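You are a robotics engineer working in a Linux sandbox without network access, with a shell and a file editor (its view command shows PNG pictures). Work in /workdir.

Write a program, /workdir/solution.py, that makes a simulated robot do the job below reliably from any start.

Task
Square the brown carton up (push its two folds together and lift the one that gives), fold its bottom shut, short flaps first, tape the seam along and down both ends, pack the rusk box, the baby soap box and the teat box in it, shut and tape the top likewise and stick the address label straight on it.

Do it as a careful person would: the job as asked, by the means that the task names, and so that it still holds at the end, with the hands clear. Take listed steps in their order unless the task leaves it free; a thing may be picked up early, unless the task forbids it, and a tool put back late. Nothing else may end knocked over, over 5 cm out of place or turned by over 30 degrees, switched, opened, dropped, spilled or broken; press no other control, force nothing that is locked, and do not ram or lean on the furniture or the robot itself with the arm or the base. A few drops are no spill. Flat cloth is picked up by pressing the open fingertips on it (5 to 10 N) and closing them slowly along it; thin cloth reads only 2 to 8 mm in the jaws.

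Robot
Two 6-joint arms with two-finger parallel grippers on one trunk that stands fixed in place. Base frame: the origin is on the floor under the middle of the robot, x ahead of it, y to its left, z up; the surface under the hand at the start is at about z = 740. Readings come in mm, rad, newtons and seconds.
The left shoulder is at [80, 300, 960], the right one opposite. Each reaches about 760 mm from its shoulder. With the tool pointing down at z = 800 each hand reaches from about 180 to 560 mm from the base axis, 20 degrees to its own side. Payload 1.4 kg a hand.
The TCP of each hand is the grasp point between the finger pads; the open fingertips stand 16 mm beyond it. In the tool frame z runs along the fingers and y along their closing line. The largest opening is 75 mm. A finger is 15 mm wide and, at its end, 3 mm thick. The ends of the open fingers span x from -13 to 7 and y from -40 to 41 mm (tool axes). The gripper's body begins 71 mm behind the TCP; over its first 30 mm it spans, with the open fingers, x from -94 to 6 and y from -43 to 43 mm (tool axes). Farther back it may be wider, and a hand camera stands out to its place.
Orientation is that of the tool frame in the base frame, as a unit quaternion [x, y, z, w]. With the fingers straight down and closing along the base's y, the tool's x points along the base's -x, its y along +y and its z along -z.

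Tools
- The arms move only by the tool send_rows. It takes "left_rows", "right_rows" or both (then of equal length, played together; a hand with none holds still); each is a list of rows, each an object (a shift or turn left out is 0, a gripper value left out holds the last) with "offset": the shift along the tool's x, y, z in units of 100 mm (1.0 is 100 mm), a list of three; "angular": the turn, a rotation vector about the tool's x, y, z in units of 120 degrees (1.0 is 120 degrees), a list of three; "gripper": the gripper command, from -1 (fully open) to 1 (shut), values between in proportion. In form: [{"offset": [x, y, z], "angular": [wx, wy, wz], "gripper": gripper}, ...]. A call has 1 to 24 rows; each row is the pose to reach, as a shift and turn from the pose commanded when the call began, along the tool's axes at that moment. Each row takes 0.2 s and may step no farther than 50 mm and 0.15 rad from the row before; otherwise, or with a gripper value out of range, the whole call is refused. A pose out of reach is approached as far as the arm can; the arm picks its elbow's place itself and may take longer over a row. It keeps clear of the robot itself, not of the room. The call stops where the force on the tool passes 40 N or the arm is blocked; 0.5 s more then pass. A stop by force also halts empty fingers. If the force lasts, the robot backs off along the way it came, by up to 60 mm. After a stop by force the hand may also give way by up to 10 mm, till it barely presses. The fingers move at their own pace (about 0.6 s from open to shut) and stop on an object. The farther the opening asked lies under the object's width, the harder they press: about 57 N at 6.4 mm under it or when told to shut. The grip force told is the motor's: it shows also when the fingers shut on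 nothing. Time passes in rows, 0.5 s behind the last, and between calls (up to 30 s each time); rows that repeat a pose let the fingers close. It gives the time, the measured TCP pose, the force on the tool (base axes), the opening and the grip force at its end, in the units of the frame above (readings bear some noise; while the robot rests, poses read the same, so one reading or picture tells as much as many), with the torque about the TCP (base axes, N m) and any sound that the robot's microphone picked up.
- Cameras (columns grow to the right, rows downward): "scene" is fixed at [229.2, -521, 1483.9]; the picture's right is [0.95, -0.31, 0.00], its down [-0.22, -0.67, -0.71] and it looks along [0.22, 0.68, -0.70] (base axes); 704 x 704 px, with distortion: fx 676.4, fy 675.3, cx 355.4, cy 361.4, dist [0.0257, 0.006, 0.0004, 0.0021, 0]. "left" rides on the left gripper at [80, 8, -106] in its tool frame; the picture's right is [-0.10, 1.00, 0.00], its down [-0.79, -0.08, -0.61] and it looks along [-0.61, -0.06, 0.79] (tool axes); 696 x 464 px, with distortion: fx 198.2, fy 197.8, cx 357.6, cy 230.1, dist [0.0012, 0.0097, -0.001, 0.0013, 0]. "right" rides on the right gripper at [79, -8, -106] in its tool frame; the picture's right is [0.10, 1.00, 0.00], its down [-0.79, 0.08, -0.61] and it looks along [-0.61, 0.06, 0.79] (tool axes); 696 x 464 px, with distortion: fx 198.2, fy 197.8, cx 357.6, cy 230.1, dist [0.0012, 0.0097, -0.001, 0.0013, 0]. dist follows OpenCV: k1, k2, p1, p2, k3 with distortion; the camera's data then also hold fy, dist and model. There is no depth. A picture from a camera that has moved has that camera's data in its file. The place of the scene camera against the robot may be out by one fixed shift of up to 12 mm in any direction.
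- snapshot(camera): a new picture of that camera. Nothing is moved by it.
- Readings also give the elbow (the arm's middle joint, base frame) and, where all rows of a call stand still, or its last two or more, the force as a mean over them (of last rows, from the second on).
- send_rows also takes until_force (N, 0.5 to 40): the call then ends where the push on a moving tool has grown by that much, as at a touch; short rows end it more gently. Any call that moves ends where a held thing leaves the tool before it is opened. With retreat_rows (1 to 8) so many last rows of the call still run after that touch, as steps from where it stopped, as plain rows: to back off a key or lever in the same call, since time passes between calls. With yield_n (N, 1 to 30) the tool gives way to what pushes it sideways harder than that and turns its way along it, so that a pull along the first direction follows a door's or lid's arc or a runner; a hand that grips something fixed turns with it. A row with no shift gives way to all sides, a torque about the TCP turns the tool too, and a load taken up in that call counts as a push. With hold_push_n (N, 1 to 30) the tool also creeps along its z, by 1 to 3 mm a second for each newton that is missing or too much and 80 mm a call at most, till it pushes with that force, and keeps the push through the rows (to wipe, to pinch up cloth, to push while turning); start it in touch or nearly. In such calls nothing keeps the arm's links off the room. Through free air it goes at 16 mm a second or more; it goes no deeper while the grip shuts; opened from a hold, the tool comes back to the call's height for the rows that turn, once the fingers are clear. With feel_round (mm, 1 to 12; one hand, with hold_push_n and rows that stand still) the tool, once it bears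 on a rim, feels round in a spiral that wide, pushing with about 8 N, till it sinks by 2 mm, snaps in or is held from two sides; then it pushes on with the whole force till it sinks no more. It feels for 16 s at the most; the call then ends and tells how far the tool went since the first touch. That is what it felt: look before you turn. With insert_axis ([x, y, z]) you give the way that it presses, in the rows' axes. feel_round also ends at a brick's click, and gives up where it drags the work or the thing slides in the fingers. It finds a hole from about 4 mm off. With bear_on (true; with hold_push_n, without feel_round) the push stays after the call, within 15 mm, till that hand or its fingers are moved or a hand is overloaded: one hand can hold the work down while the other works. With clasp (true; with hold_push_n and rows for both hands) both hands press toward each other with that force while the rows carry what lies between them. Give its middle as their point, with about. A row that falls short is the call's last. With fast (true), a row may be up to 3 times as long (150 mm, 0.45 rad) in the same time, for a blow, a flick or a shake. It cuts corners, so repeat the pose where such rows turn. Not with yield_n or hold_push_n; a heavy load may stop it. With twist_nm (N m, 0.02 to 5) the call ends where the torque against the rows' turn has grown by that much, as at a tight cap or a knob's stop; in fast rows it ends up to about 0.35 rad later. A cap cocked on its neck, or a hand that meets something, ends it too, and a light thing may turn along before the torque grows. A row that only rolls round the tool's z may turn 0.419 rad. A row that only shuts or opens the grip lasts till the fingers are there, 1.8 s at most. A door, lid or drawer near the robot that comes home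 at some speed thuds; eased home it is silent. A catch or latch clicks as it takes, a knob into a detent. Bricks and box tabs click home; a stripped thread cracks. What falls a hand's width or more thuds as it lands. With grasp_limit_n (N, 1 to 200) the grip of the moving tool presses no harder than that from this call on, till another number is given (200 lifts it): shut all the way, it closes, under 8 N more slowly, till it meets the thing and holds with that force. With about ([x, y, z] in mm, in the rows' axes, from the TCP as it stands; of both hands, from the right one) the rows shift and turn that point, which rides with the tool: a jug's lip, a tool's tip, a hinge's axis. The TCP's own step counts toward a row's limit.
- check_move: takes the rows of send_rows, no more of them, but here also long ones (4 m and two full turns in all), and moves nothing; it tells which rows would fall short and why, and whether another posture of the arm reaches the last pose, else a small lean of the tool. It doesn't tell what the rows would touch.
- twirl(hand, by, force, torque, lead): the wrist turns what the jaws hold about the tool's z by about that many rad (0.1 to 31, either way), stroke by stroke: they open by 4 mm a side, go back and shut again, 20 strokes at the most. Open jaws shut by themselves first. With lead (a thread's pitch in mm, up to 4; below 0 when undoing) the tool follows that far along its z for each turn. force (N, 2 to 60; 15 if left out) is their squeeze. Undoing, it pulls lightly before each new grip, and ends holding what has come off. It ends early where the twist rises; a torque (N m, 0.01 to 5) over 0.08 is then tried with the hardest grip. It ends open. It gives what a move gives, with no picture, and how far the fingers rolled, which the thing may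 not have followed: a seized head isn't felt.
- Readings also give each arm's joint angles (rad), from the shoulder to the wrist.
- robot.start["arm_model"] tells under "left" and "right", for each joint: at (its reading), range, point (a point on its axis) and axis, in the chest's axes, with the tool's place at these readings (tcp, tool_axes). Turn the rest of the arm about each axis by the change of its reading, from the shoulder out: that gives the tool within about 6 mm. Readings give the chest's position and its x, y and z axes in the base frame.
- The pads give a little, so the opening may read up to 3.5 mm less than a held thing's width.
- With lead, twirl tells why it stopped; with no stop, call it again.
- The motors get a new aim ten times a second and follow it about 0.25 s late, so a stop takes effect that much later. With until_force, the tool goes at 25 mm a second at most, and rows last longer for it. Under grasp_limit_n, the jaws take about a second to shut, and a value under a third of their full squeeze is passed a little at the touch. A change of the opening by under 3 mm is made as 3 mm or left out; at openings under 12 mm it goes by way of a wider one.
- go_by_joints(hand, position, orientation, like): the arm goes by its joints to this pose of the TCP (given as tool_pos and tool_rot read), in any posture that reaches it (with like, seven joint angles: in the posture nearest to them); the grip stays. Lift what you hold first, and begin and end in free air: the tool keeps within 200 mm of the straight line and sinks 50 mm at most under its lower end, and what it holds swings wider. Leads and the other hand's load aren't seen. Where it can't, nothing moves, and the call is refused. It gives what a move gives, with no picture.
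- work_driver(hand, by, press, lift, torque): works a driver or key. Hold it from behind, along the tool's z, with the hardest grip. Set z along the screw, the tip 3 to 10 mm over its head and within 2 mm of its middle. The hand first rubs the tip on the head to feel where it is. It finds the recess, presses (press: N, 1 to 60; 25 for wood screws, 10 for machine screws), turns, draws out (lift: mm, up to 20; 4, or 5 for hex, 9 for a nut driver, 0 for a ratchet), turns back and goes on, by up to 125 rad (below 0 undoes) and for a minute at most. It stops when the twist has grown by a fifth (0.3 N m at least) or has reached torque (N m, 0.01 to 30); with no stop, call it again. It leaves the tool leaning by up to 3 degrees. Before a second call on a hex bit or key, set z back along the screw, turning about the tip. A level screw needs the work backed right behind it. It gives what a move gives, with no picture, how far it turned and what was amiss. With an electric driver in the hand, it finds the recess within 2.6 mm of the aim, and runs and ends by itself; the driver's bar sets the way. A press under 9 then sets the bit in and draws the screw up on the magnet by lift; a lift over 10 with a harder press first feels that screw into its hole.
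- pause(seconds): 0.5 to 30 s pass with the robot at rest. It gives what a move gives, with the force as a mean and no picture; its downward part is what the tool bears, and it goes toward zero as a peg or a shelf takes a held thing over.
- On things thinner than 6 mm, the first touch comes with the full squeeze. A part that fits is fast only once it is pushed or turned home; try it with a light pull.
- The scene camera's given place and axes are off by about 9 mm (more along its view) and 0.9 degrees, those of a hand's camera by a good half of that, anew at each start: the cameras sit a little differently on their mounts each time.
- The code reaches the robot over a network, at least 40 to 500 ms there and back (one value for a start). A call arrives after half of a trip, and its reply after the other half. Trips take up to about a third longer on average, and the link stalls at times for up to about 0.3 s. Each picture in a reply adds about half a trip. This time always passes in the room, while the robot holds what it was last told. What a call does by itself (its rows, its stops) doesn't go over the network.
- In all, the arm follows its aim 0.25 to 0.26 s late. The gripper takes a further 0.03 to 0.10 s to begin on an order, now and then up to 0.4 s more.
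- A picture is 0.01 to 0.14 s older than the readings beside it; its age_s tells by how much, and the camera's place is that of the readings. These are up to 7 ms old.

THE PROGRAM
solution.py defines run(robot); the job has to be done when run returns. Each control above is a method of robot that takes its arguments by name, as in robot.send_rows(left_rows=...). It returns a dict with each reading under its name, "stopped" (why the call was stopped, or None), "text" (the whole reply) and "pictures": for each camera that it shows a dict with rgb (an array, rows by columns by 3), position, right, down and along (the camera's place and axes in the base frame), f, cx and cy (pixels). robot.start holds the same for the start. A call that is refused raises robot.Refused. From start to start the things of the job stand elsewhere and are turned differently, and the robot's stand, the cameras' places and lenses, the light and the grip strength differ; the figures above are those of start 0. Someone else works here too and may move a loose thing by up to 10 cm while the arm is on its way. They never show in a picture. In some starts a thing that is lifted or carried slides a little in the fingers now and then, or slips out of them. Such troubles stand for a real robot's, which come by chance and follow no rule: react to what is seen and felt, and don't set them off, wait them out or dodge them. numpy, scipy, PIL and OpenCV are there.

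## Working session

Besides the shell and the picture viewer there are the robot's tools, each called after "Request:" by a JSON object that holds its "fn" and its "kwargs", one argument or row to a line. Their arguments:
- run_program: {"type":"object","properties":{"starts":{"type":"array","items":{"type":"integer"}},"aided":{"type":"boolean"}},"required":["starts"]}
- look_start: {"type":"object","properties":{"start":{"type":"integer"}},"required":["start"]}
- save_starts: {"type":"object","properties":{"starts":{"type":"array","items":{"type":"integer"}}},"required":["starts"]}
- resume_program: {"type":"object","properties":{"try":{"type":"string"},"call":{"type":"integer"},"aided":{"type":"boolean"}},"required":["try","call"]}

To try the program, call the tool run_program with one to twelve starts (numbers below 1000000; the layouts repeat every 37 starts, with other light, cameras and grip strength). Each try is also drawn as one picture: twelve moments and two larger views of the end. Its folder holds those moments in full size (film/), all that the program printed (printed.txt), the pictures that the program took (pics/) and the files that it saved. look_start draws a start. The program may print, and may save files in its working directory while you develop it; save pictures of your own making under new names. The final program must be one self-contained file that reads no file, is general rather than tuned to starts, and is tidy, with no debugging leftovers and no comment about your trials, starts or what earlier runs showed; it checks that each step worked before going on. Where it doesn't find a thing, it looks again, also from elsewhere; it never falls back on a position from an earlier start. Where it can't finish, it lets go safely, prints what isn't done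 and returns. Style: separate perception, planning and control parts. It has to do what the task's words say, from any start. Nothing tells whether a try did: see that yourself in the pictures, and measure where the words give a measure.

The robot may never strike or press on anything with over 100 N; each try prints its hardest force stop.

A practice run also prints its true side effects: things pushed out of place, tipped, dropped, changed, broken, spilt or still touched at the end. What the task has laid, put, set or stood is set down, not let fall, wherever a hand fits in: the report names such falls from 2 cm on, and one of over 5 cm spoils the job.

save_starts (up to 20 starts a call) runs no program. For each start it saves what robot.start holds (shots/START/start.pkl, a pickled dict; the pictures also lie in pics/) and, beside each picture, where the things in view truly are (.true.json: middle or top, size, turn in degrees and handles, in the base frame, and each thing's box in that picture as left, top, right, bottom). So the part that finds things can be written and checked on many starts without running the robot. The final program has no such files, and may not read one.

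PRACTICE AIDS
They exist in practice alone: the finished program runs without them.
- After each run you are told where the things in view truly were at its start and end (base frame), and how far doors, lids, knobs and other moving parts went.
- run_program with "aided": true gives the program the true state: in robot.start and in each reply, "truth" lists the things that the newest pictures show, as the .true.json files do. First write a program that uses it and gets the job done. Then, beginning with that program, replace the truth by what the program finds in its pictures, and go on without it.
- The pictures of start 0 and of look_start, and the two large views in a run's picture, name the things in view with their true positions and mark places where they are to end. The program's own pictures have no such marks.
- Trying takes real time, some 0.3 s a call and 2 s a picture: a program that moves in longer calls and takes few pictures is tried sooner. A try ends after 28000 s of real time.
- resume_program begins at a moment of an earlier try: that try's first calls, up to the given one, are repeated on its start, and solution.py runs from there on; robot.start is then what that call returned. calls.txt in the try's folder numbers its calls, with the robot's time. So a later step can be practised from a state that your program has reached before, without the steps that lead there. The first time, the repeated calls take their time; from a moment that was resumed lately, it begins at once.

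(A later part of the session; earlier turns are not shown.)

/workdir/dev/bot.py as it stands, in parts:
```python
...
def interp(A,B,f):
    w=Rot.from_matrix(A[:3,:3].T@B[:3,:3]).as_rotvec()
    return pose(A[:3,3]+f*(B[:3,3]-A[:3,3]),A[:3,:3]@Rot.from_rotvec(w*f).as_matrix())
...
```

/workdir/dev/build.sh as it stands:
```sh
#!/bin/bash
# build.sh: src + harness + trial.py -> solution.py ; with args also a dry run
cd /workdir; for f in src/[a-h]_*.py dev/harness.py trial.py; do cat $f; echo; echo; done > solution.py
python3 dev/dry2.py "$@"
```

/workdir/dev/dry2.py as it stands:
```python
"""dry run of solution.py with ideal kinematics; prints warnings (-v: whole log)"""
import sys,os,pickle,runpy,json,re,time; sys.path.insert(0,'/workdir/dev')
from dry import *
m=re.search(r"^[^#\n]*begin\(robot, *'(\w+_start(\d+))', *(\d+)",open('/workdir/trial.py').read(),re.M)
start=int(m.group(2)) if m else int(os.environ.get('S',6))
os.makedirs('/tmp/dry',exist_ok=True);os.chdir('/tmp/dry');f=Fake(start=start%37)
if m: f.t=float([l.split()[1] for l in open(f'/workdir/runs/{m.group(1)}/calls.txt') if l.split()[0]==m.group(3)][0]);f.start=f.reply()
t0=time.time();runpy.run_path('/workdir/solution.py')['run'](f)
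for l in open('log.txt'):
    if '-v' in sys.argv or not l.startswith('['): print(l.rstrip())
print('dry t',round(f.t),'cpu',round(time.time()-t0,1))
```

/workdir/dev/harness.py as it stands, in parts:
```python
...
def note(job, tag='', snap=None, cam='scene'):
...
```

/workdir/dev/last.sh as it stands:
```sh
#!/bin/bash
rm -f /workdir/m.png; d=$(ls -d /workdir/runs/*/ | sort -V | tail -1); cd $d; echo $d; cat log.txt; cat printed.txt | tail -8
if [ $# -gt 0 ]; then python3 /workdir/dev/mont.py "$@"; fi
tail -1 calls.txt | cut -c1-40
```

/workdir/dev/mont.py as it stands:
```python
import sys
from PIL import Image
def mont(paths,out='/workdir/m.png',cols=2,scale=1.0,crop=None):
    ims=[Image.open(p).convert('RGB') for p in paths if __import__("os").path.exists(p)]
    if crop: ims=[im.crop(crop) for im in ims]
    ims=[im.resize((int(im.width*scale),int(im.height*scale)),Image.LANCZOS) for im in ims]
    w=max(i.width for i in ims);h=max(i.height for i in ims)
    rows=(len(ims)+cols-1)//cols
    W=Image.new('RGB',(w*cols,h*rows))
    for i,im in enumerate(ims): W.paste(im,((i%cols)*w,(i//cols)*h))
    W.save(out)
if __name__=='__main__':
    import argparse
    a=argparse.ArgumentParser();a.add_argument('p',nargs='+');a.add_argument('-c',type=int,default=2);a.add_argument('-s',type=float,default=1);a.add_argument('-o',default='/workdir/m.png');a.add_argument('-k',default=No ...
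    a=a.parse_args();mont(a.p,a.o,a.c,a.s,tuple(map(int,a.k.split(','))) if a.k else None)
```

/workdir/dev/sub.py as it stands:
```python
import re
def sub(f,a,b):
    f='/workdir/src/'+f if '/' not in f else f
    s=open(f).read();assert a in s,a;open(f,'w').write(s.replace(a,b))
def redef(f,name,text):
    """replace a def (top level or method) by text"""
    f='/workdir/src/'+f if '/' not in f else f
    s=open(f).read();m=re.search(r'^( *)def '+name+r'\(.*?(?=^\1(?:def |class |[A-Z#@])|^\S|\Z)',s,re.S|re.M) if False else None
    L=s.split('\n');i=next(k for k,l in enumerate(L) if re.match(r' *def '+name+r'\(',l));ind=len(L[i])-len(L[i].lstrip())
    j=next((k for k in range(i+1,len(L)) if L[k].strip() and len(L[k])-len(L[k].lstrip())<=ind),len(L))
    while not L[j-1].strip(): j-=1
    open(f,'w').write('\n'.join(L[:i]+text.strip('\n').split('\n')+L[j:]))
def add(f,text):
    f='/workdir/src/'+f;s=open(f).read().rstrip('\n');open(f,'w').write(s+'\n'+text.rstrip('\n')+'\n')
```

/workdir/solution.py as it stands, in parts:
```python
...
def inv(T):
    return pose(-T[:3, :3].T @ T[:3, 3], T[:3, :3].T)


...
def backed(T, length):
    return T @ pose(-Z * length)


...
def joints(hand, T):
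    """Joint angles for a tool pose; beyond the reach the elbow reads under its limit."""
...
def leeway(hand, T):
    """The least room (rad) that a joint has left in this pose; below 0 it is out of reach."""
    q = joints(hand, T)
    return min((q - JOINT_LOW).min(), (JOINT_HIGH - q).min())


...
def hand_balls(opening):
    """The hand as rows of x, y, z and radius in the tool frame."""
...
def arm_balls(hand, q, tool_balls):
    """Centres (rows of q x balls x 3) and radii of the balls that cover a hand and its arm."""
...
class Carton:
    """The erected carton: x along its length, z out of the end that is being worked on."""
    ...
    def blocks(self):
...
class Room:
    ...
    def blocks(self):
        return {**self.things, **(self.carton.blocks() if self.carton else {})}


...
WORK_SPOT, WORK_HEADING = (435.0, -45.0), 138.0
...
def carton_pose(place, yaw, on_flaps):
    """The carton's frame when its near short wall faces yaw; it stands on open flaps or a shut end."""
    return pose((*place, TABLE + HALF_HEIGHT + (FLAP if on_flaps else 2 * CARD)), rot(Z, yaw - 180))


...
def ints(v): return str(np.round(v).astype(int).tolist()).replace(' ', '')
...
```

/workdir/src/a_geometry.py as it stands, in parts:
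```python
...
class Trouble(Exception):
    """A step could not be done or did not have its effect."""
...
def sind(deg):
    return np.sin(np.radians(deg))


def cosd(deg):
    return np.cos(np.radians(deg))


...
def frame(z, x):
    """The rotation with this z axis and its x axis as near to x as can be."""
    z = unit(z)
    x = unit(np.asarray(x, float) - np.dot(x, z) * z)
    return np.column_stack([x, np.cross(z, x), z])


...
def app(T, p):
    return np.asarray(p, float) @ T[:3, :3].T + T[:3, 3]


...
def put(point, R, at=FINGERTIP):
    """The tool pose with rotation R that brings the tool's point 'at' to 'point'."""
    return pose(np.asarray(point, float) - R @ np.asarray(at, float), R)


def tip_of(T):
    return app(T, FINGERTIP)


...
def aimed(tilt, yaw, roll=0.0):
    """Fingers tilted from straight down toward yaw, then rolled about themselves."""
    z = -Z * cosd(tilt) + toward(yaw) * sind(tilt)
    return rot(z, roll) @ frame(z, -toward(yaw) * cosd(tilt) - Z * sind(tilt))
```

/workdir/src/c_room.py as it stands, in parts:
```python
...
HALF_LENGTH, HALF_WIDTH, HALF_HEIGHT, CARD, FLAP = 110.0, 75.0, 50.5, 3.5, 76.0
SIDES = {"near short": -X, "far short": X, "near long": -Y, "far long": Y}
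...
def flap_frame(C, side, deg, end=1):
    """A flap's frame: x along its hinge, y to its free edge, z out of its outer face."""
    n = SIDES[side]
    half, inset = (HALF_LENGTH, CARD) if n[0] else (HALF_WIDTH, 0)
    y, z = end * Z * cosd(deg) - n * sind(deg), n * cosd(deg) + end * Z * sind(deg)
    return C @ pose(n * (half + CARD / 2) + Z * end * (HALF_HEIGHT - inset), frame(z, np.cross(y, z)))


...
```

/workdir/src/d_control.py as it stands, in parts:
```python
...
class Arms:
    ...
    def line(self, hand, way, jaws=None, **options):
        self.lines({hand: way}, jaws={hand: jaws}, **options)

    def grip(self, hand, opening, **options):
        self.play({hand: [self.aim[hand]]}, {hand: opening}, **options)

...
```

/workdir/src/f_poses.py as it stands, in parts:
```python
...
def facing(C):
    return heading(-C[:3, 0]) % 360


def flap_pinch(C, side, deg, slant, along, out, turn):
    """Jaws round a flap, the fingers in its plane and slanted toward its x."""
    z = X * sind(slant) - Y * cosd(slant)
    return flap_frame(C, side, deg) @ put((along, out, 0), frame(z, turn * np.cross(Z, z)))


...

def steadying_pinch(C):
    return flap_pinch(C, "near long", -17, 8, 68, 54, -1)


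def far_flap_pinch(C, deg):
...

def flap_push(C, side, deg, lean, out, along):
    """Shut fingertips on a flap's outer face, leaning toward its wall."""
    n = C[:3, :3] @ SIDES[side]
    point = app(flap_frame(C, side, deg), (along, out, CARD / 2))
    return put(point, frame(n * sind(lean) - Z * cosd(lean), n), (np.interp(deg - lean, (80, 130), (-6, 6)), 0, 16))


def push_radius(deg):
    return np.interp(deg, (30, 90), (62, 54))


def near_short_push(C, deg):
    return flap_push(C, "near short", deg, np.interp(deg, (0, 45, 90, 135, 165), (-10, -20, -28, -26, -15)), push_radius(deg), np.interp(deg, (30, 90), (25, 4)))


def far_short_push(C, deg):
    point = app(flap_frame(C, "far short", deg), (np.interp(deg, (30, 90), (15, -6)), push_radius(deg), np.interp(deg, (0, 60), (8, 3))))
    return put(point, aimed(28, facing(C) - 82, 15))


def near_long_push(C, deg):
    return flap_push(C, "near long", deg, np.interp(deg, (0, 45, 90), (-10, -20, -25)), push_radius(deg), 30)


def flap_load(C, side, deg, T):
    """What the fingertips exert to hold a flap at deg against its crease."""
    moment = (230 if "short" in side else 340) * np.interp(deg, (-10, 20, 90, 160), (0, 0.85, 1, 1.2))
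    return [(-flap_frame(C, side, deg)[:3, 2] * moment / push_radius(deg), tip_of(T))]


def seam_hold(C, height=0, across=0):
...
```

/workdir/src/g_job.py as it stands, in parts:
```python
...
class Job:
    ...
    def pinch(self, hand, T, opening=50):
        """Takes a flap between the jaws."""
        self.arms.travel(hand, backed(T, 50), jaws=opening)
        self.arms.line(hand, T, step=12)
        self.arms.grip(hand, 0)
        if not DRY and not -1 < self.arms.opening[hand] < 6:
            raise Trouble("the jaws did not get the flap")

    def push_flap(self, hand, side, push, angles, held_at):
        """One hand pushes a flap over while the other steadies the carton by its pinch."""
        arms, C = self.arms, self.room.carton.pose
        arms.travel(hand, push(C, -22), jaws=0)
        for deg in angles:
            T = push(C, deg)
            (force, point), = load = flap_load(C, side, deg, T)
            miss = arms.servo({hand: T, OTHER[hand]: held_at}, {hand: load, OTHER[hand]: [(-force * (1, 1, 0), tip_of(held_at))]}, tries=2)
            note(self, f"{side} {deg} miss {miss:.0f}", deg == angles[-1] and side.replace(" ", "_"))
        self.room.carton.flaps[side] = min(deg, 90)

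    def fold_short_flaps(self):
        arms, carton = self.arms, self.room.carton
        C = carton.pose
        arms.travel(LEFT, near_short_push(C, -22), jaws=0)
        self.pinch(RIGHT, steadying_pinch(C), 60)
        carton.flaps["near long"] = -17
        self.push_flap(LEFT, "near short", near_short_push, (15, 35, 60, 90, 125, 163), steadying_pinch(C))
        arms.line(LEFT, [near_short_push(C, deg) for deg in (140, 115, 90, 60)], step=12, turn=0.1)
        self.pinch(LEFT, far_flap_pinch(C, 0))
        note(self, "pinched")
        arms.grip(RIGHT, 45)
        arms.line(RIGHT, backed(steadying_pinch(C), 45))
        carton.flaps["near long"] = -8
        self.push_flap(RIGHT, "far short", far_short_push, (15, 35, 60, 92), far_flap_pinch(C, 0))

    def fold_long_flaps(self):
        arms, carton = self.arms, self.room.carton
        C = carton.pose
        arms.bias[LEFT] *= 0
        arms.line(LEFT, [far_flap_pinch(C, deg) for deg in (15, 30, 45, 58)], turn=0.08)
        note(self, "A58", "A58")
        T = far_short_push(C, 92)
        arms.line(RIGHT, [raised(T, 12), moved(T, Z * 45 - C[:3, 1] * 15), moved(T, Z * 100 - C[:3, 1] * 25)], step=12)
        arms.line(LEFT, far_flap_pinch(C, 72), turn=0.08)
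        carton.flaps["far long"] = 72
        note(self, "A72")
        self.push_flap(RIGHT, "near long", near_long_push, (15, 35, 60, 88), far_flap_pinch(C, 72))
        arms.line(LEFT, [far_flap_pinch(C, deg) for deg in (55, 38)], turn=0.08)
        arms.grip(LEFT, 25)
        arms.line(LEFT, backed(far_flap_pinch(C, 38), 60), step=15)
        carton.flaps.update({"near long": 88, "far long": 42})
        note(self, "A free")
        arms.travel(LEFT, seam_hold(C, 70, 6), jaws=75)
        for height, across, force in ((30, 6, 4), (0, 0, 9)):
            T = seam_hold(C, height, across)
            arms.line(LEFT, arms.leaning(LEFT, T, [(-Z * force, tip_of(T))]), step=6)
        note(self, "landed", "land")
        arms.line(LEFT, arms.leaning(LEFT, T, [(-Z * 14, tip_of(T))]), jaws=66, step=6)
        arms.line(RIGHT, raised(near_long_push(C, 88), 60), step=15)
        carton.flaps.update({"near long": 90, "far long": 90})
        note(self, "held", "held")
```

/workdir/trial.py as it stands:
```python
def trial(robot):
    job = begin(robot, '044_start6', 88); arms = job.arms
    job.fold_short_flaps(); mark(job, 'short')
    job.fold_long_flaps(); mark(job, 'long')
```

View /workdir/m.png

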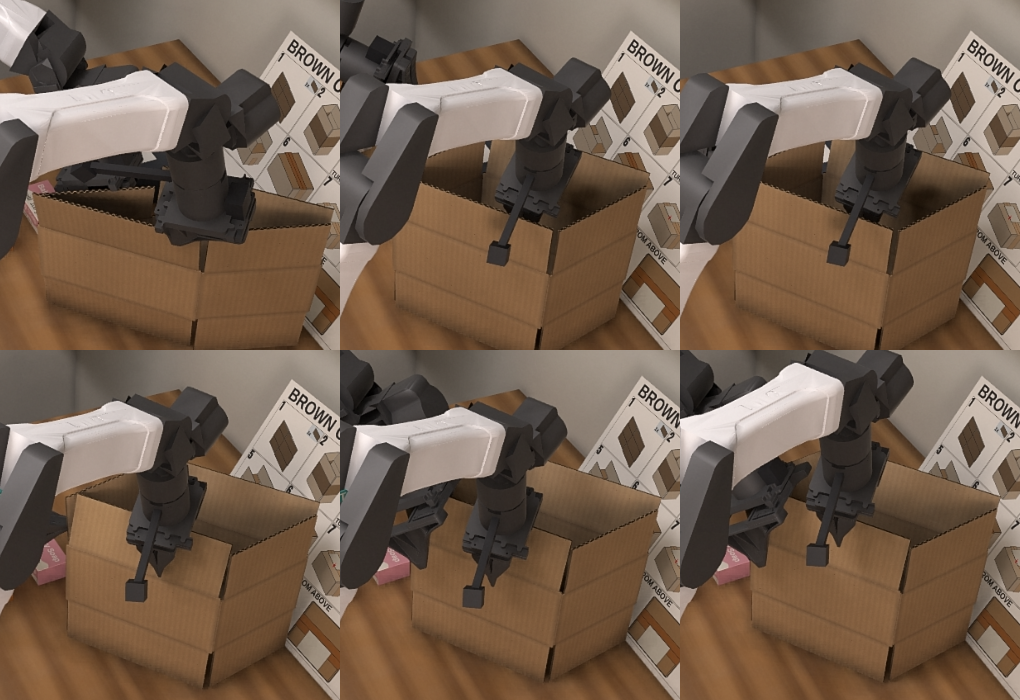

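```bash
cd /workdir; tail -n +3 runs/032_start6/solution.py; cut -c1-150 runs/032_start6/log.txt; tail -n +3 runs/033_start6/solution.py; cut -c1-150 runs/033_start6/log.txt
```

```text
def run(robot):
    logto();b=Bot(robot);restore(b,'028_start6')
    R=rot(Z,-95);C=pose(np.array((366,-147,866.5))-R@(111.75,0,0),R)
    swing(b,{'right':tip((450,-210,1010),frame((0.1,0.8,-0.6),-Y))},grip={'right':0})
    b.obst.update(carton_boxes(pose((368,-35,866.5),rot(Z,-91))));del b.obst['tflap+x']
    k=dict(yaw=25,fw=15,off=8)
    swing(b,{'right':pose([0,-15,25])@ramp(C,X,-10,25,**k)})
    clog(b,'ready','s0')
    for i,(a,l,r) in enumerate(((-5,30,None),(10,30,None),(25,30,None),(45,30,None),(65,25,55),(90,10,58),(60,10,58),(30,10,58),(60,10,58),(90,10,58),(110,0,58),(130,-10,58),(100,0,58),(60,0,58))):
        b.go('right',ramp(C,X,a,l,r,**k),step=5,turn=.05);clog(b,a,f's{i+1}' if i in (1,2,3,4,5,7,11) else None)
    b.pause(3);clog(b,'wait','s9')
[136] ready Le[ 0 -1  0] Re[ 0  3 -2] bb=-15 fb=1 ft=1 lb=0 lt=1 lw=81 rb=-0 rt=-0 [292, -22, 866] y-91 t90
[139] -5 Le[ 0 -1  0] Re[ 0 -1  4] bb=-15 fb=1 ft=1 lb=0 lt=1 lw=81 rb=-0 rt=-0 [293, -22, 866] y-91 t90
[141] 10 Le[ 0 -1  0] Re[ 0 -2  5] bb=-15 bt=-0 fb=1 ft=1 lb=0 lt=1 lw=78 rb=6 rt=-0 [295, -12, 866] y-91 t90
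[143] 25 Le[ 0 -1  0] Re[ 0 -6 10] bb=-15 fb=1 ft=1 lb=0 lt=1 lw=78 rb=12 rt=-0 [295, -6, 866] y-91 t90
[146] 45 Le[ 0 -1  0] Re[ 4 -6 16] bb=-15 bt=0 fb=1 lb=0 lt=1 lw=78 rb=32 rt=-0 [295, -7, 866] y-91 t90
[149] 65 Le[ 0 -1  0] Re[ 8 -1  9] bb=-15 bt=-1 fb=1 lb=0 lt=1 lw=81 rb=57 rt=-0 [284, -6, 866] y-92 t89
[152] 90 Le[ 0 -1  0] Re[  1 -13   8] bb=-15 bt=-0 fb=1 lb=0 lt=1 lw=82 rb=62 rt=-0 [285, 4, 866] y-93 t90
[155] 60 Le[ 0 -1  0] Re[ 1 -2  0] bb=-15 bt=-0 fb=1 lb=0 lt=1 lw=85 rb=43 rt=-0 [287, 11, 866] y-92 t90
[157] 30 Le[ 0 -1  0] Re[1 2 0] bb=-15 fb=1 ft=1 lb=0 lt=1 lw=84 rb=32 rt=-0 [287, 11, 866] y-92 t90
[160] 60 Le[ 0 -1  0] Re[0 0 3] bb=-15 bt=-0 fb=1 lb=0 lt=1 lw=84 rb=39 rt=-0 [287, 11, 866] y-92 t90
[162] 90 Le[ 0 -1  0] Re[ 1 -4  7] bb=-15 bt=-0 fb=1 lb=0 lt=1 lw=84 rb=60 rt=-0 [287, 12, 866] y-92 t90
[164] 110 Le[ 0 -1  0] Re[18 -9 22] bb=-15 bt=10 fb=0 lb=0 lt=1 lw=84 rb=60 rt=-0 [300, 10, 866] y-91 t90
[166] 130 Le[ 0 -1  0] Re[32 -1 29] bb=-15 bt=19 fb=-2 lb=0 lt=1 lw=84 rb=73 rt=-0 [309, 6, 867] y-89 t92
[169] 100 Le[ 0 -1  0] Re[15 -9 13] bb=-15 bt=9 fb=-2 lb=0 lt=1 lw=83 rb=58 rt=-0 [294, 8, 866] y-89 t90
[171] 60 Le[ 0 -1  0] Re[1 0 0] bb=-15 bt=6 fb=-2 lb=0 lt=1 lw=85 rb=38 rt=-0 [287, 14, 866] y-91 t90
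[175] wait Le[ 0 -1  0] Re[1 0 0] bb=-15 bt=6 fb=-2 lb=0 lt=1 lw=85 rb=38 rt=-0 [287, 14, 866] y-91 t90
SIDES={'left':-X,'right':X}
def both(C,a,l,r=None,fw=0,yaw=0,press=0,up=0):
    return {h:pose([0,0,up])@ramp(C,SIDES[h],a,l,r,P=(-38,-18),yaw=-SIDE[h]*yaw,fw=-SIDE[h]*fw,press=press) for h in HANDS}
def run(robot):
    logto();b=Bot(robot);restore(b,'028_start6')
    C=pose((368,-35,866.5),rot(Z,-93))
    swing(b,{'right':tip((450,-210,1010),frame((0.1,0.8,-0.6),-Y))},grip={'right':0})
    b.obst.update(carton_boxes(C));del b.obst['tflap+x'],b.obst['tflap-x']
    swing(b,both(C,-25,-15,up=10))
    clog(b,'ready','s0')
    for i,(a,l,r,p) in enumerate(((-8,-10,None,0),(8,-12,None,2),(22,-15,None,2),(45,-22,55,0),(65,-25,52,0),(90,-30,52,0),(125,-28,54,0),(150,-20,55,0),(168,-14,55,0),(140,-23,55,0),(100,-30,55,0),(60,-25,55,0))):
        b.track(both(C,a,l,r,press=p),step=5,turn=.05);clog(b,a,f's{i+1}' if i in (1,2,3,5,8) else None)
    b.track(both(C,0,-25,85));clog(b,'wait','s9')
[136] ready Le[ 1  2 -1] Re[0 1 1] bb=-15 fb=1 lb=0 lt=1 lw=81 rb=-0 rt=-0 [292, -22, 866] y-91 t90
[139] -8 Le[0 0 0] Re[1 1 1] bb=-15 fb=1 ft=1 lb=0 lt=1 lw=81 rb=-0 rt=-0 [292, -22, 866] y-91 t90
[141] 8 Le[-1  4  1] Re[ 0 -2  2] bb=-15 fb=1 ft=1 lb=5 lt=1 lw=81 rb=3 rt=-0 [292, -23, 866] y-91 t90
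[143] 22 Le[-2 10  2] Re[ 1 -5  2] bb=-15 fb=0 ft=1 lb=16 lt=1 lw=81 rb=15 rt=-0 [293, -23, 866] y-91 t90
[146] 45 Le[-2 18 -1] Re[ -5 -15  -2] bb=-15 fb=-0 ft=1 lb=25 lt=1 lw=84 rb=25 rt=-0 [291, -27, 866] y-91 t90
[148] 65 Le[-2 21  1] Re[ -6 -17  -1] bb=-15 fb=-3 ft=-0 lb=47 lt=1 lw=84 rb=51 rt=-0 [293, -27, 866] y-91 t90
[150] 90 Le[ 3 25  7] Re[ -1 -22   5] bb=-17 bt=5 fb=-9 lb=67 lt=1 lw=84 rb=75 rt=-0 [299, -27, 866] y-91 t90
STOP stopped in row 6 (right hand): the force on the tool passed its limit at 42 N (the readings are from after the stop); the commanded pose is now t
[153] 125 Le[0 0 0] Re[0 0 0] bb=-16 bt=19 fb=-3 ft=-13 lb=69 lt=2 lw=86 rb=82 rt=-0 [318, -31, 865] y-91 t91
[156] 150 Le[-5 -9 -4] Re[-2 12 -3] bb=-16 fb=-1 ft=-4 lb=146 lt=1 lw=88 rb=147 rt=-1 [305, -31, 866] y-92 t90
[158] 168 Le[ -7 -10  -7] Re[-1 14 -5] bt=9 fb=-1 ft=-4 lb=161 lt=1 lw=88 rb=160 rt=-1 [305, -31, 866] y-92 t90
[160] 140 Le[-7 -4 -8] Re[-4  7 -7] bb=-16 fb=-1 ft=-4 lb=144 lt=1 lw=88 rb=144 rt=-1 [305, -31, 866] y-92 t90
[163] 100 Le[-6 -1 -9] Re[-2  4 -7] bb=-16 fb=-1 ft=-4 lb=113 lt=1 lw=88 rb=111 rt=-1 [305, -31, 866] y-92 t90
[166] 60 Le[-7 -2 -8] Re[-3  3 -6] bb=-16 fb=-1 ft=-4 lb=94 lt=1 lw=87 rb=95 rt=-1 [304, -31, 866] y-92 t90
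[167] wait Le[ -4   1 -10] Re[-2  2 -8] bb=-16 fb=-1 ft=-4 lb=94 lt=1 lw=87 rb=95 rt=-1 [304, -31, 866] y-92 t90
```

```bash
cd /workdir
cat > /tmp/e.py <<'E'
import sys; sys.path.insert(0,'/workdir/dev')
from sub import *
redef('f_poses.py','steadying_pinch','''
def steadying_pinch(C):
    return flap_pinch(C, "far short", 0, 30, 0, 52, 1)
''')
redef('f_poses.py','flap_push','''
def flap_push(C, side, deg, lean, along):
    """Shut fingers on a flap: their slanted back on its free edge at first, then their tips on its face."""
    n = C[:3, :3] @ SIDES[side]
    R = frame(n * sind(lean) - Z * cosd(lean), n)
    F = flap_frame(C, side, deg)
    if deg < 45 + lean:
        return put(app(F, (along, FLAP, CARD / 2)), R, (-21, 0, 3))
    return put(app(F, (along, PUSH_RADIUS, CARD / 2)), R, (np.interp(deg - lean, (80, 130), (-8, 6)), 0, 16))
''')
redef('f_poses.py','push_radius','PUSH_RADIUS = 57.0')
redef('f_poses.py','near_short_push','''
def near_short_push(C, deg):
    return flap_push(C, "near short", deg, np.interp(deg, (45, 90, 135, 165), (0, -18, -26, -15)), 0)
''')
redef('f_poses.py','far_short_push','''
def far_short_push(C, deg):
    point = app(flap_frame(C, "far short", deg), (0, PUSH_RADIUS, np.interp(deg, (0, 60), (8, 3))))
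    return put(point, aimed(28, facing(C) - 82, 15))
''')
redef('f_poses.py','near_long_push','''
def near_long_push(C, deg):
    return flap_push(C, "near long", deg, np.interp(deg, (0, 45, 90), (-10, -15, -25)), 20)
''')
redef('f_poses.py','flap_load','''
def flap_load(C, side, deg, T):
    """What the fingers exert to hold a flap at deg against its crease."""
    moment = (230 if "short" in side else 340) * np.interp(deg, (-10, 20, 90, 160), (0, 0.85, 1, 1.2))
    return [(-flap_frame(C, side, max(deg, 30))[:3, 2] * moment / PUSH_RADIUS, tip_of(T))]
''')
sub('g_job.py','''        carton.flaps["near long"] = -17\n''','        note(self, "pinched")\n')
sub('g_job.py','''        carton.flaps["near long"] = -8\n''','')
sub('g_job.py','(15, 35, 60, 90, 125, 163)','(12, 28, 45, 66, 90, 125, 163)')
sub('g_job.py','steadying_pinch(C), 60)','steadying_pinch(C))')
sub('g_job.py','(C, -22)','(C, -15)')
sub('g_job.py','''            note(self, f"{side}''','''            if miss > 15:
                raise Trouble(f"the {side} flap does not give")
            note(self, f"{side}''')
E
python3 /tmp/e.py; dev/build.sh | grep -v "push_flap.*\(short\|long\)'"
```

```text
  ! fold_short_flaps:599 m0.03 {}
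Traceback (most recent call last):
  File "/workdir/solution.py", line 740, in run
  File "/workdir/solution.py", line 746, in trial
  File "/workdir/solution.py", line 600, in fold_short_flaps
  File "/workdir/solution.py", line 577, in pinch
  File "/workdir/solution.py", line 412, in travel
<run_path>.Trouble: out of the right arm's reach

dry t 153 cpu 0.1
```

```bash
cd /workdir; cat > /tmp/t.py <<'E'
import runpy,os; os.chdir('/tmp/dry'); g=runpy.run_path('/workdir/solution.py'); globals().update(g)
def apart(TL,TR,wl=0,wr=4):
    a,ra=arm_balls(LEFT,joints(LEFT,TL),hand_balls(wl));b,rb=arm_balls(RIGHT,joints(RIGHT,TR),hand_balls(wr))
    return (cdist(a[0],b[0])-ra[:,None]-rb).min()
C=carton_pose(WORK_SPOT,WORK_HEADING,True)
for turn in (1,-1):
    for slant in (30,45):
      for along in (0,-30):
        T=flap_pinch(C,'far short',0,slant,along,52,turn)
        print(turn,slant,along,'m%.2f'%leeway(RIGHT,T),'%.2f'%leeway(RIGHT,backed(T,50)),ints(np.degrees(joints(RIGHT,T))),ints([apart(near_short_push(C,a),T) for a in (0,28,45,90,135,163)]),'cam',ints(inv(C)[:3,:3]@T[:3,0]*10))
for a in (-15,0,28,45,90,163): print(a,ints(np.degrees(joints(LEFT,near_short_push(C,a)))))
E
python3 /tmp/t.py
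```

```text
1 30 0 m-0.53 -0.50 [13,18,96,41,73,149] [102,67,51,55,88,82] cam [0,9,5]
1 30 -30 m-0.49 -0.44 [10,13,102,41,72,146] [105,69,53,60,95,95] cam [0,9,5]
1 45 0 m-0.58 -0.52 [10,13,114,16,64,151] [107,71,54,55,86,92] cam [0,7,7]
1 45 -30 m-0.53 -0.46 [7,8,119,16,62,148] [114,80,66,66,95,103] cam [0,7,7]
-1 30 0 m0.56 0.41 [18,32,65,56,76,-26] [80,45,29,51,89,74] cam [0,-9,-5]
-1 30 -30 m0.61 0.45 [16,26,75,53,75,-28] [78,42,25,50,88,76] cam [0,-9,-5]
-1 45 0 m1.01 0.88 [15,20,90,30,68,-24] [79,43,26,51,86,76] cam [0,-7,-7]
-1 45 -30 m1.02 0.88 [13,14,97,29,66,-26] [87,55,40,57,91,82] cam [0,-7,-7]
-15 [43,30,65,85,90,1]
0 [43,36,55,90,90,1]
28 [43,49,33,98,90,1]
45 [43,61,13,106,90,1]
90 [43,33,72,56,90,1]
163 [43,30,90,45,90,1]
```

```bash
cd /workdir; cat > /tmp/e.py <<'E'
import sys; sys.path.insert(0,'/workdir/dev')
from sub import *
sub('f_poses.py','0, 30, 0, 52, 1)','0, 30, 0, 52, -1)')
sub('f_poses.py','np.interp(deg, (45, 90, 135, 165), (0, -18, -26, -15))','np.interp(deg, (0, 45, 90, 135, 165), (-7, -12, -20, -26, -15))')
E
python3 /tmp/e.py; dev/build.sh | grep -v "push_flap.*\(short\|long\)'"
```

```text
  ! fold_short_flaps:603 m0.37 {'l:carton': -42, 'l:near short': -2}
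  ! fold_short_flaps:606 m0.56 {'r:far short': -1}
== short: call 120 t 203
  ! fold_long_flaps:614 m0.41 {'l:far long': -2}
  ! fold_long_flaps:617 m0.35 {'r:carton': 1, 'r:far short': 3}
  ! fold_long_flaps:622 m0.30 {'l:far long': -1}
  ! fold_long_flaps:627 m0.46 {'l:far long': 1}
  ! fold_long_flaps:630 m0.91 {'l:far long': -2, 'l:other arm': 6}
  ! fold_long_flaps:630 m1.02 {'l:carton': -15, 'l:near short': -1, 'l:near long': -1, 'l:far long': -2, 'l:other arm': 6}
  ! fold_long_flaps:632 m1.04 {'l:carton': -20, 'l:near short': 0, 'l:near long': -2, 'l:far long': -2}
== long: call 143 t 243
dry t 243 cpu 0.9
```

```bash
cd /workdir; sed -i 's/seam_hold(C, 70, 6)/seam_hold(C, 80, 6)/' src/g_job.py; dev/build.sh | tail -1
```

```text
dry t 245 cpu 0.9
```

Request:
{"fn": "resume_program", "kwargs": {
  "try": "044_start6",
  "call": 88,
  "aided": true
}}

```text
start 6: the program ran to its end; ended at 176 s after 13 calls; force stops 1, the hardest at 45 N; side effects: carton back is still touched; carton right bottom is still touched; carton left bottom is still touched; carton back bottom is still touched; picture: runs/047_start6/film.png
truly, at the start (base frame, mm): brown carton middle [386.0, -45.0, 742.0], turned -90.0 degrees; rusk box middle [286.0, 178.0, 760.0], turned -86.0 degrees; brown carton inside top [341.0, -45.0, 818.0], turned -90.0 degrees; baby soap box middle [391.0, 177.0, 756.0], turned -88.0 degrees; teat box middle [388.0, 361.0, 760.0], turned -171.0 degrees; address label middle [520.0, 190.0, 815.0], turned -90.0 degrees; brown carton left bottom flap middle [301.0, -10.0, 748.0], turned to 0.0 degrees (shut 90.0, open 0.0); brown carton front bottom flap middle [297.0, -45.0, 742.0], turned to 0.0 degrees (shut 90.0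, open 0.0); brown carton left wall middle [386.0, -10.0, 748.0], turned to 2.0 degrees (shut 90.0, open 0.0); brown carton back bottom flap middle [297.0, -195.0, 751.0], turned to 0.0 degrees (shut 90.0, open 0.0); brown carton back wall middle [386.0, -195.0, 751.0], turned to 178.0 degrees (shut 90.0, open 0.0); brown carton left top flap middle [471.0, -10.0, 748.0], turned to 0.0 degrees (shut 90.0, open 0.0); brown carton right bottom flap middle [301.0, -230.0, 744.0], turned to -0.0 degrees (shut 90.0, open 0.0); brown carton front top flap middle [475.0, -45.0, 742.0], turned to 0.0 degrees (shut 90.0, open 0.0); brown carton right wall middle [386.0, -230.0, 744.0], turned to 2.0 degrees (shut 90.0, open 0.0); label feeder middle [546.0, 190.0, 777.0], turned -90.0 degrees
truly, at the end (base frame, mm): brown carton middle [368.0, -143.0, 866.0], turned -20.0 degrees; rusk box middle [286.0, 178.0, 760.0], turned -86.0 degrees; brown carton inside top [395.0, -70.0, 911.0], turned -20.0 degrees; teat box middle [388.0, 361.0, 760.0], turned -171.0 degrees; brown carton right bottom flap middle [527.0, -127.0, 951.0], turned to 0.2 degrees (shut 90.0, open 0.0); brown carton back bottom flap middle [482.0, -17.0, 951.0], turned to -27.2 degrees (shut 90.0, open 0.0); brown carton left bottom flap middle [331.0, -62.0, 946.0], turned to 30.1 degrees (shut 90.0, open 0.0); brown carton back wall middle [476.0, -33.0, 866.0], turned to 115.0 degrees (shut 90.0, open 0.0); brown carton right wall middle [527.0, -127.0, 866.0], turned to 65.0 degrees (shut 90.0, open 0.0); brown carton left wall middle [317.0, -49.0, 866.0], turned to 65.0 degrees (shut 90.0, open 0.0); brown carton front bottom flap middle [366.0, -150.0, 954.0], turned to -11.9 degrees (shut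 90.0, open 0.0); brown carton back top flap middle [476.0, -32.0, 778.0], turned to -0.9 degrees (shut 90.0, open 0.0); brown carton left top flap middle [318.0, -49.0, 782.0], turned to 1.1 degrees (shut 90.0, open 0.0); brown carton right top flap middle [527.0, -127.0, 782.0], turned to -0.0 degrees (shut 90.0, open 0.0); brown carton front top flap middle [369.0, -142.0, 778.0], turned to 1.5 degrees (shut 90.0, open 0.0); carton leaflet middle [736.0, -66.0, 873.0], turned -88.0 degrees
truly, parts that move: brown carton left bottom flap turns from 90 (shut) to 0 (open) degrees: 0 at the start, 0 to 37.5 on the way, 30.1 at the end; brown carton front bottom flap turns from 90 (shut) to 0 (open) degrees: 0 at the start, -15.9 to 0 on the way, -11.9 at the end; brown carton left wall turns from 90 (shut) to 0 (open) degrees: 2 at the start, 2 to 84.2 on the way, 65 at the end; brown carton back bottom flap turns from 90 (shut) to 0 (open) degrees: 0 at the start, -27.2 to 0 on the way, -27.2 at the end; brown carton back wall turns from 90 (shut) to 0 (open) degrees: 178 at the start, 95.8 to 178 on the way, 115 at the end; brown carton left top flap turns from 90 (shut) to 0 (open) degrees: 0 at the start, 0 to 1.1 on the way, 1.1 at the end; brown carton right bottom flap turns from 90 (shut) to 0 (open) degrees: -0 at the start, -0.6 to 0.3 on the way, 0.2 at the end; brown carton front top flap turns from 90 (shut) to 0 (open) degrees: 0 at the start, 0 to 1.6 on the way, 1.5 at the end
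```

```bash
cd /workdir; dev/last.sh near_short.png far_short.png A58.png near_long.png land.png held.png -c 3 -s 1 -k 280,130,620,480
```

```text
/workdir/runs/047_start6/
[160] pinched w0.0 w2.6 bb=-15 lw=84 d[1,-9,0] 5.0deg t90
[163] near short 12 miss 3 Le[-6,7,1]F[1,-2,-2] Re[7,-3,3]F[-1,2,-2] bb=-15 lb=9 lw=84 d[2,-9,0] 5.0deg t90
[164] near short 28 miss 2 Le[-9,9,2]F[2,-2,-4] Re[10,-4,5]F[-2,2,-3] bb=-15 lb=23 lw=83 d[3,-9,0] 5.0deg t90
[167] near short 45 miss 2 Le[-11,11,0]F[2,-3,-2] Re[10,-3,7]F[-1,2,-4] bb=-15 fb=-8 lb=29 lw=71 d[8,-32,0] 17.0deg t90
[170] near short 66 miss 3 Le[-11,14,4]F[3,-4,-9] Re[8,-1,8]F[0,2,-6] bb=-15 fb=-14 lb=38 lw=68 d[11,-38,0] 20.0deg t90
[173] near short 90 miss 6 Le[2,-3,11]F[2,-1,-12] Re[8,0,8]F[0,2,-6] bb=-24 fb=-16 lb=37 lw=65 d[14,-42,0] 23.0deg t90
Traceback (most recent call last):
  File "solution.py", line 740, in run
  File "solution.py", line 746, in trial
  File "solution.py", line 602, in fold_short_flaps
  File "solution.py", line 590, in push_flap
  File "solution.py", line 434, in servo
  File "solution.py", line 395, in lines
  File "solution.py", line 384, in play
<run_path>.Trouble: stopped in row 8 (left hand): the force on the tool passed its limit at 45 N (the readings are from after the stop); the commanded pose is now the measured one

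101 175.3 s send_rowsTraceback (most recent call last):
  File "/workdir/dev/mont.py", line 15, in <module>
    a=a.parse_args();mont(a.p,a.o,a.c,a.s,tuple(map(int,a.k.split(','))) if a.k else None)
                     ~~~~^^^^^^^^^^^^^^^^^^^^^^^^^^^^^^^^^^^^^^^^^^^^^^^^^^^^^^^^^^^^^^^^^
  File "/workdir/dev/mont.py", line 7, in mont
    w=max(i.width for i in ims);h=max(i.height for i in ims)
ValueError: max() iterable argument is empty
```

View /workdir/m.png

```text
The path /workdir/m.png does not exist. Please provide a valid path.
```

```bash
cd /workdir; cat > /tmp/t.py <<'E'
import runpy,os; os.chdir('/tmp/dry'); g=runpy.run_path('/workdir/solution.py'); globals().update(g)
def apart(TL,TR,wl=0,wr=4):
    a,ra=arm_balls(LEFT,joints(LEFT,TL),hand_balls(wl));b,rb=arm_balls(RIGHT,joints(RIGHT,TR),hand_balls(wr))
    return (cdist(a[0],b[0])-ra[:,None]-rb).min()
C=carton_pose(WORK_SPOT,WORK_HEADING,True);ct=Carton(C,True)
def near(T,name):
    c,r=arm_balls(RIGHT,joints(RIGHT,T),hand_balls(4));F,h=ct.blocks()[name];d=np.abs(app(inv(F),c[0]))-h;return (np.linalg.norm(np.maximum(d,0),axis=1)+np.minimum(d.max(1),0)-r).min()
for deg in (12,20):
    for slant in (30,40):
      for along in (0,-25):
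        T=flap_pinch(C,'far short',deg,slant,along,52,-1)
        print(deg,slant,along,'m%.2f'%leeway(RIGHT,T),ints([apart(near_short_push(C,a),T) for a in (0,28,45,66,90,135,163)]),int(near(T,'near long')))
E
python3 /tmp/t.py
```

```text
12 30 0 m0.75 [53,27,19,23,24,50,41] 40
12 30 -25 m0.78 [58,33,25,27,19,49,41] 19
12 40 0 m1.03 [62,38,30,26,19,49,42] 26
12 40 -25 m1.05 [73,45,36,32,26,52,41] 9
20 30 0 m0.87 [20,-7,-16,-13,-3,27,14] 33
20 30 -25 m0.90 [26,2,-6,-4,5,23,15] 16
20 40 0 m1.14 [32,9,1,3,7,22,15] 18
20 40 -25 m1.16 [46,20,9,11,12,29,17] 7
```

```bash
cd /workdir; cat > /tmp/e.py <<'E'
import sys; sys.path.insert(0,'/workdir/dev')
from sub import *
redef('f_poses.py','steadying_pinch','''
def steadying_pinch(C, deg):
    return flap_pinch(C, "far short", deg, 35, -10, 52, -1)
''')
sub('g_job.py','self.pinch(RIGHT, steadying_pinch(C))','self.pinch(RIGHT, steadying_pinch(C, 0))\n        arms.line(RIGHT, steadying_pinch(C, 15), turn=0.08)')
sub('g_job.py','163), steadying_pinch(C))','163), steadying_pinch(C, 15))')
sub('g_job.py','''        arms.grip(RIGHT, 45)
        arms.line(RIGHT, backed(steadying_pinch(C), 45))''','''        arms.line(RIGHT, steadying_pinch(C, 5), jaws=45)
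        arms.line(RIGHT, backed(steadying_pinch(C, 5), 45))''')
E
python3 /tmp/e.py; dev/build.sh | grep "arm\|rror\|rouble"
```

```text
  ! push_flap:590 m0.22 {'l:near short': 8, 'l:other arm': 5, 'r:other arm': 5}
  ! push_flap:590 m0.29 {'l:other arm': 6, 'r:far short': 6, 'r:other arm': 6}
  ! push_flap:590 m0.45 {'l:carton': -6, 'l:other arm': 4, 'r:far short': 4, 'r:other arm': 4}
  ! push_flap:590 m0.57 {'l:carton': -5, 'l:other arm': 3, 'r:far short': 6, 'r:other arm': 3}
  ! push_flap:590 m0.62 {'l:carton': -34, 'l:near short': 0, 'l:other arm': 4, 'r:far short': 1, 'r:other arm': 4}
  ! fold_short_flaps:604 m0.37 {'l:carton': -42, 'l:near short': -2, 'l:other arm': 3}
  ! fold_long_flaps:631 m0.87 {'l:far long': -2, 'l:other arm': 6}
  ! fold_long_flaps:631 m1.02 {'l:carton': -15, 'l:near short': -1, 'l:near long': -1, 'l:far long': -2, 'l:other arm': 6}
```

Request:
{"fn": "resume_program", "kwargs": {
  "try": "044_start6",
  "call": 88,
  "aided": true
}}

```text
start 6: the program ran to its end; ended at 179 s after 15 calls; force stops 0; side effects: carton right bottom is still touched; carton back is still touched; carton left bottom is still touched; carton back bottom is still touched; picture: runs/048_start6/film.png
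truly, at the start (base frame, mm): brown carton middle [386.0, -45.0, 742.0], turned -90.0 degrees; rusk box middle [286.0, 178.0, 760.0], turned -86.0 degrees; brown carton inside top [341.0, -45.0, 818.0], turned -90.0 degrees; baby soap box middle [391.0, 177.0, 756.0], turned -88.0 degrees; teat box middle [388.0, 361.0, 760.0], turned -171.0 degrees; address label middle [520.0, 190.0, 815.0], turned -90.0 degrees; brown carton left bottom flap middle [301.0, -10.0, 748.0], turned to 0.0 degrees (shut 90.0, open 0.0); brown carton front bottom flap middle [297.0, -45.0, 742.0], turned to 0.0 degrees (shut 90.0, open 0.0); brown carton left wall middle [386.0, -10.0, 748.0], turned to 2.0 degrees (shut 90.0, open 0.0); brown carton back bottom flap middle [297.0, -195.0, 751.0], turned to 0.0 degrees (shut 90.0, open 0.0); brown carton back wall middle [386.0, -195.0, 751.0], turned to 178.0 degrees (shut 90.0, open 0.0); brown carton left top flap middle [471.0, -10.0, 748.0], turned to 0.0 degrees (shut 90.0, open 0.0); brown carton right bottom flap middle [301.0, -230.0, 744.0], turned to -0.0 degrees (shut 90.0, open 0.0); brown carton front top flap middle [475.0, -45.0, 742.0], turned to 0.0 degrees (shut 90.0, open 0.0); brown carton right wall middle [386.0, -230.0, 744.0], turned to 2.0 degrees (shut 90.0, open 0.0); label feeder middle [546.0, 190.0, 777.0], turned -90.0 degrees
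truly, at the end (base frame, mm): brown carton middle [368.0, -143.0, 867.0], turned -22.0 degrees; rusk box middle [286.0, 178.0, 760.0], turned -86.0 degrees; brown carton inside top [396.0, -72.0, 911.0], turned -22.0 degrees; baby soap box middle [391.0, 177.0, 756.0], turned -88.0 degrees; teat box middle [388.0, 361.0, 760.0], turned -171.0 degrees; brown carton right bottom flap middle [519.0, -124.0, 950.0], turned to 15.4 degrees (shut 90.0, open 0.0); brown carton left bottom flap middle [339.0, -68.0, 937.0], turned to 50.5 degrees (shut 90.0, open 0.0); brown carton back bottom flap middle [484.0, -18.0, 950.0], turned to -29.2 degrees (shut 90.0, open 0.0); brown carton back wall middle [477.0, -35.0, 866.0], turned to 114.2 degrees (shut 90.0, open 0.0); brown carton left wall middle [319.0, -47.0, 866.0], turned to 65.8 degrees (shut 90.0, open 0.0); brown carton right wall middle [526.0, -131.0, 866.0], turned to 65.8 degrees (shut 90.0, open 0.0); brown carton front bottom flap middle [362.0, -158.0, 952.0], turned to -25.7 degrees (shut 90.0, open 0.0); brown carton back top flap middle [478.0, -33.0, 778.0], turned to -4.2 degrees (shut 90.0, open 0.0); brown carton left top flap middle [319.0, -47.0, 781.0], turned to 1.1 degrees (shut 90.0, open 0.0); brown carton right top flap middle [526.0, -132.0, 782.0], turned to -0.0 degrees (shut 90.0, open 0.0); brown carton front top flap middle [368.0, -142.0, 778.0], turned to 1.4 degrees (shut 90.0, open 0.0)
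truly, parts that move: brown carton left bottom flap turns from 90 (shut) to 0 (open) degrees: 0 at the start, 0 to 50.5 on the way, 50.5 at the end; brown carton front bottom flap turns from 90 (shut) to 0 (open) degrees: 0 at the start, -25.7 to 0 on the way, -25.7 at the end; brown carton left wall turns from 90 (shut) to 0 (open) degrees: 2 at the start, 2 to 84.2 on the way, 65.8 at the end; brown carton back bottom flap turns from 90 (shut) to 0 (open) degrees: 0 at the start, -29.2 to 0 on the way, -29.2 at the end; brown carton back wall turns from 90 (shut) to 0 (open) degrees: 178 at the start, 95.8 to 178 on the way, 114.2 at the end; brown carton left top flap turns from 90 (shut) to 0 (open) degrees: 0 at the start, 0 to 1.1 on the way, 1.1 at the end; brown carton right bottom flap turns from 90 (shut) to 0 (open) degrees: -0 at the start, -0.9 to 15.6 on the way, 15.4 at the end; brown carton front top flap turns from 90 (shut) to 0 (open) degrees: 0 at the start, 0 to 3 on the way, 1.4 at the end
```

```bash
cd /workdir; dev/last.sh near_short.png far_short.png A58.png near_long.png land.png held.png film/11*.png -c 4 -s 0.8 -k 280,130,620,480
```

```text
/workdir/runs/048_start6/
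[162] pinched w0.0 w2.6 bb=-15 lw=84 rb=14 d[-1,-10,0] 5.0deg t90
[164] near short 12 miss 3 Le[-8,8,0]F[1,-2,-1] Re[5,-2,4]F[0,1,-2] bb=-15 lb=10 lw=84 rb=14 d[0,-10,0] 5.0deg t90
[166] near short 28 miss 4 Le[-10,10,1]F[2,-2,-2] Re[7,-1,6]F[0,2,-3] bb=-15 lb=25 lw=83 rb=14 d[1,-10,0] 5.0deg t90
[169] near short 45 miss 3 Le[-13,13,2]F[3,-3,-4] Re[7,0,8]F[0,2,-4] bb=-15 fb=-8 lb=29 lw=72 rb=15 d[7,-31,0] 16.0deg t90
[172] near short 66 miss 5 Le[-13,15,3]F[3,-4,-8] Re[11,0,8]F[-1,1,-3] bb=-16 fb=-14 lb=37 lw=68 rb=15 d[14,-37,0] 20.0deg t90
[175] near short 90 miss 4 Le[-5,8,9]F[4,-4,-14] Re[12,-1,8]F[-2,1,-2] bb=-22 fb=-22 lb=48 lw=67 rb=16 d[15,-40,0] 21.0deg t90
Traceback (most recent call last):
  File "solution.py", line 741, in run
  File "solution.py", line 747, in trial
  File "solution.py", line 603, in fold_short_flaps
  File "solution.py", line 592, in push_flap
<run_path>.Trouble: the near short flap does not give

103 178.3 s send_rowsTraceback (most recent call last):
  File "/workdir/dev/mont.py", line 15, in <module>
    a=a.parse_args();mont(a.p,a.o,a.c,a.s,tuple(map(int,a.k.split(','))) if a.k else None)
                     ~~~~^^^^^^^^^^^^^^^^^^^^^^^^^^^^^^^^^^^^^^^^^^^^^^^^^^^^^^^^^^^^^^^^^
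  File "/workdir/dev/mont.py", line 7, in mont
    w=max(i.width for i in ims);h=max(i.height for i in ims)
ValueError: max() iterable argument is empty
```

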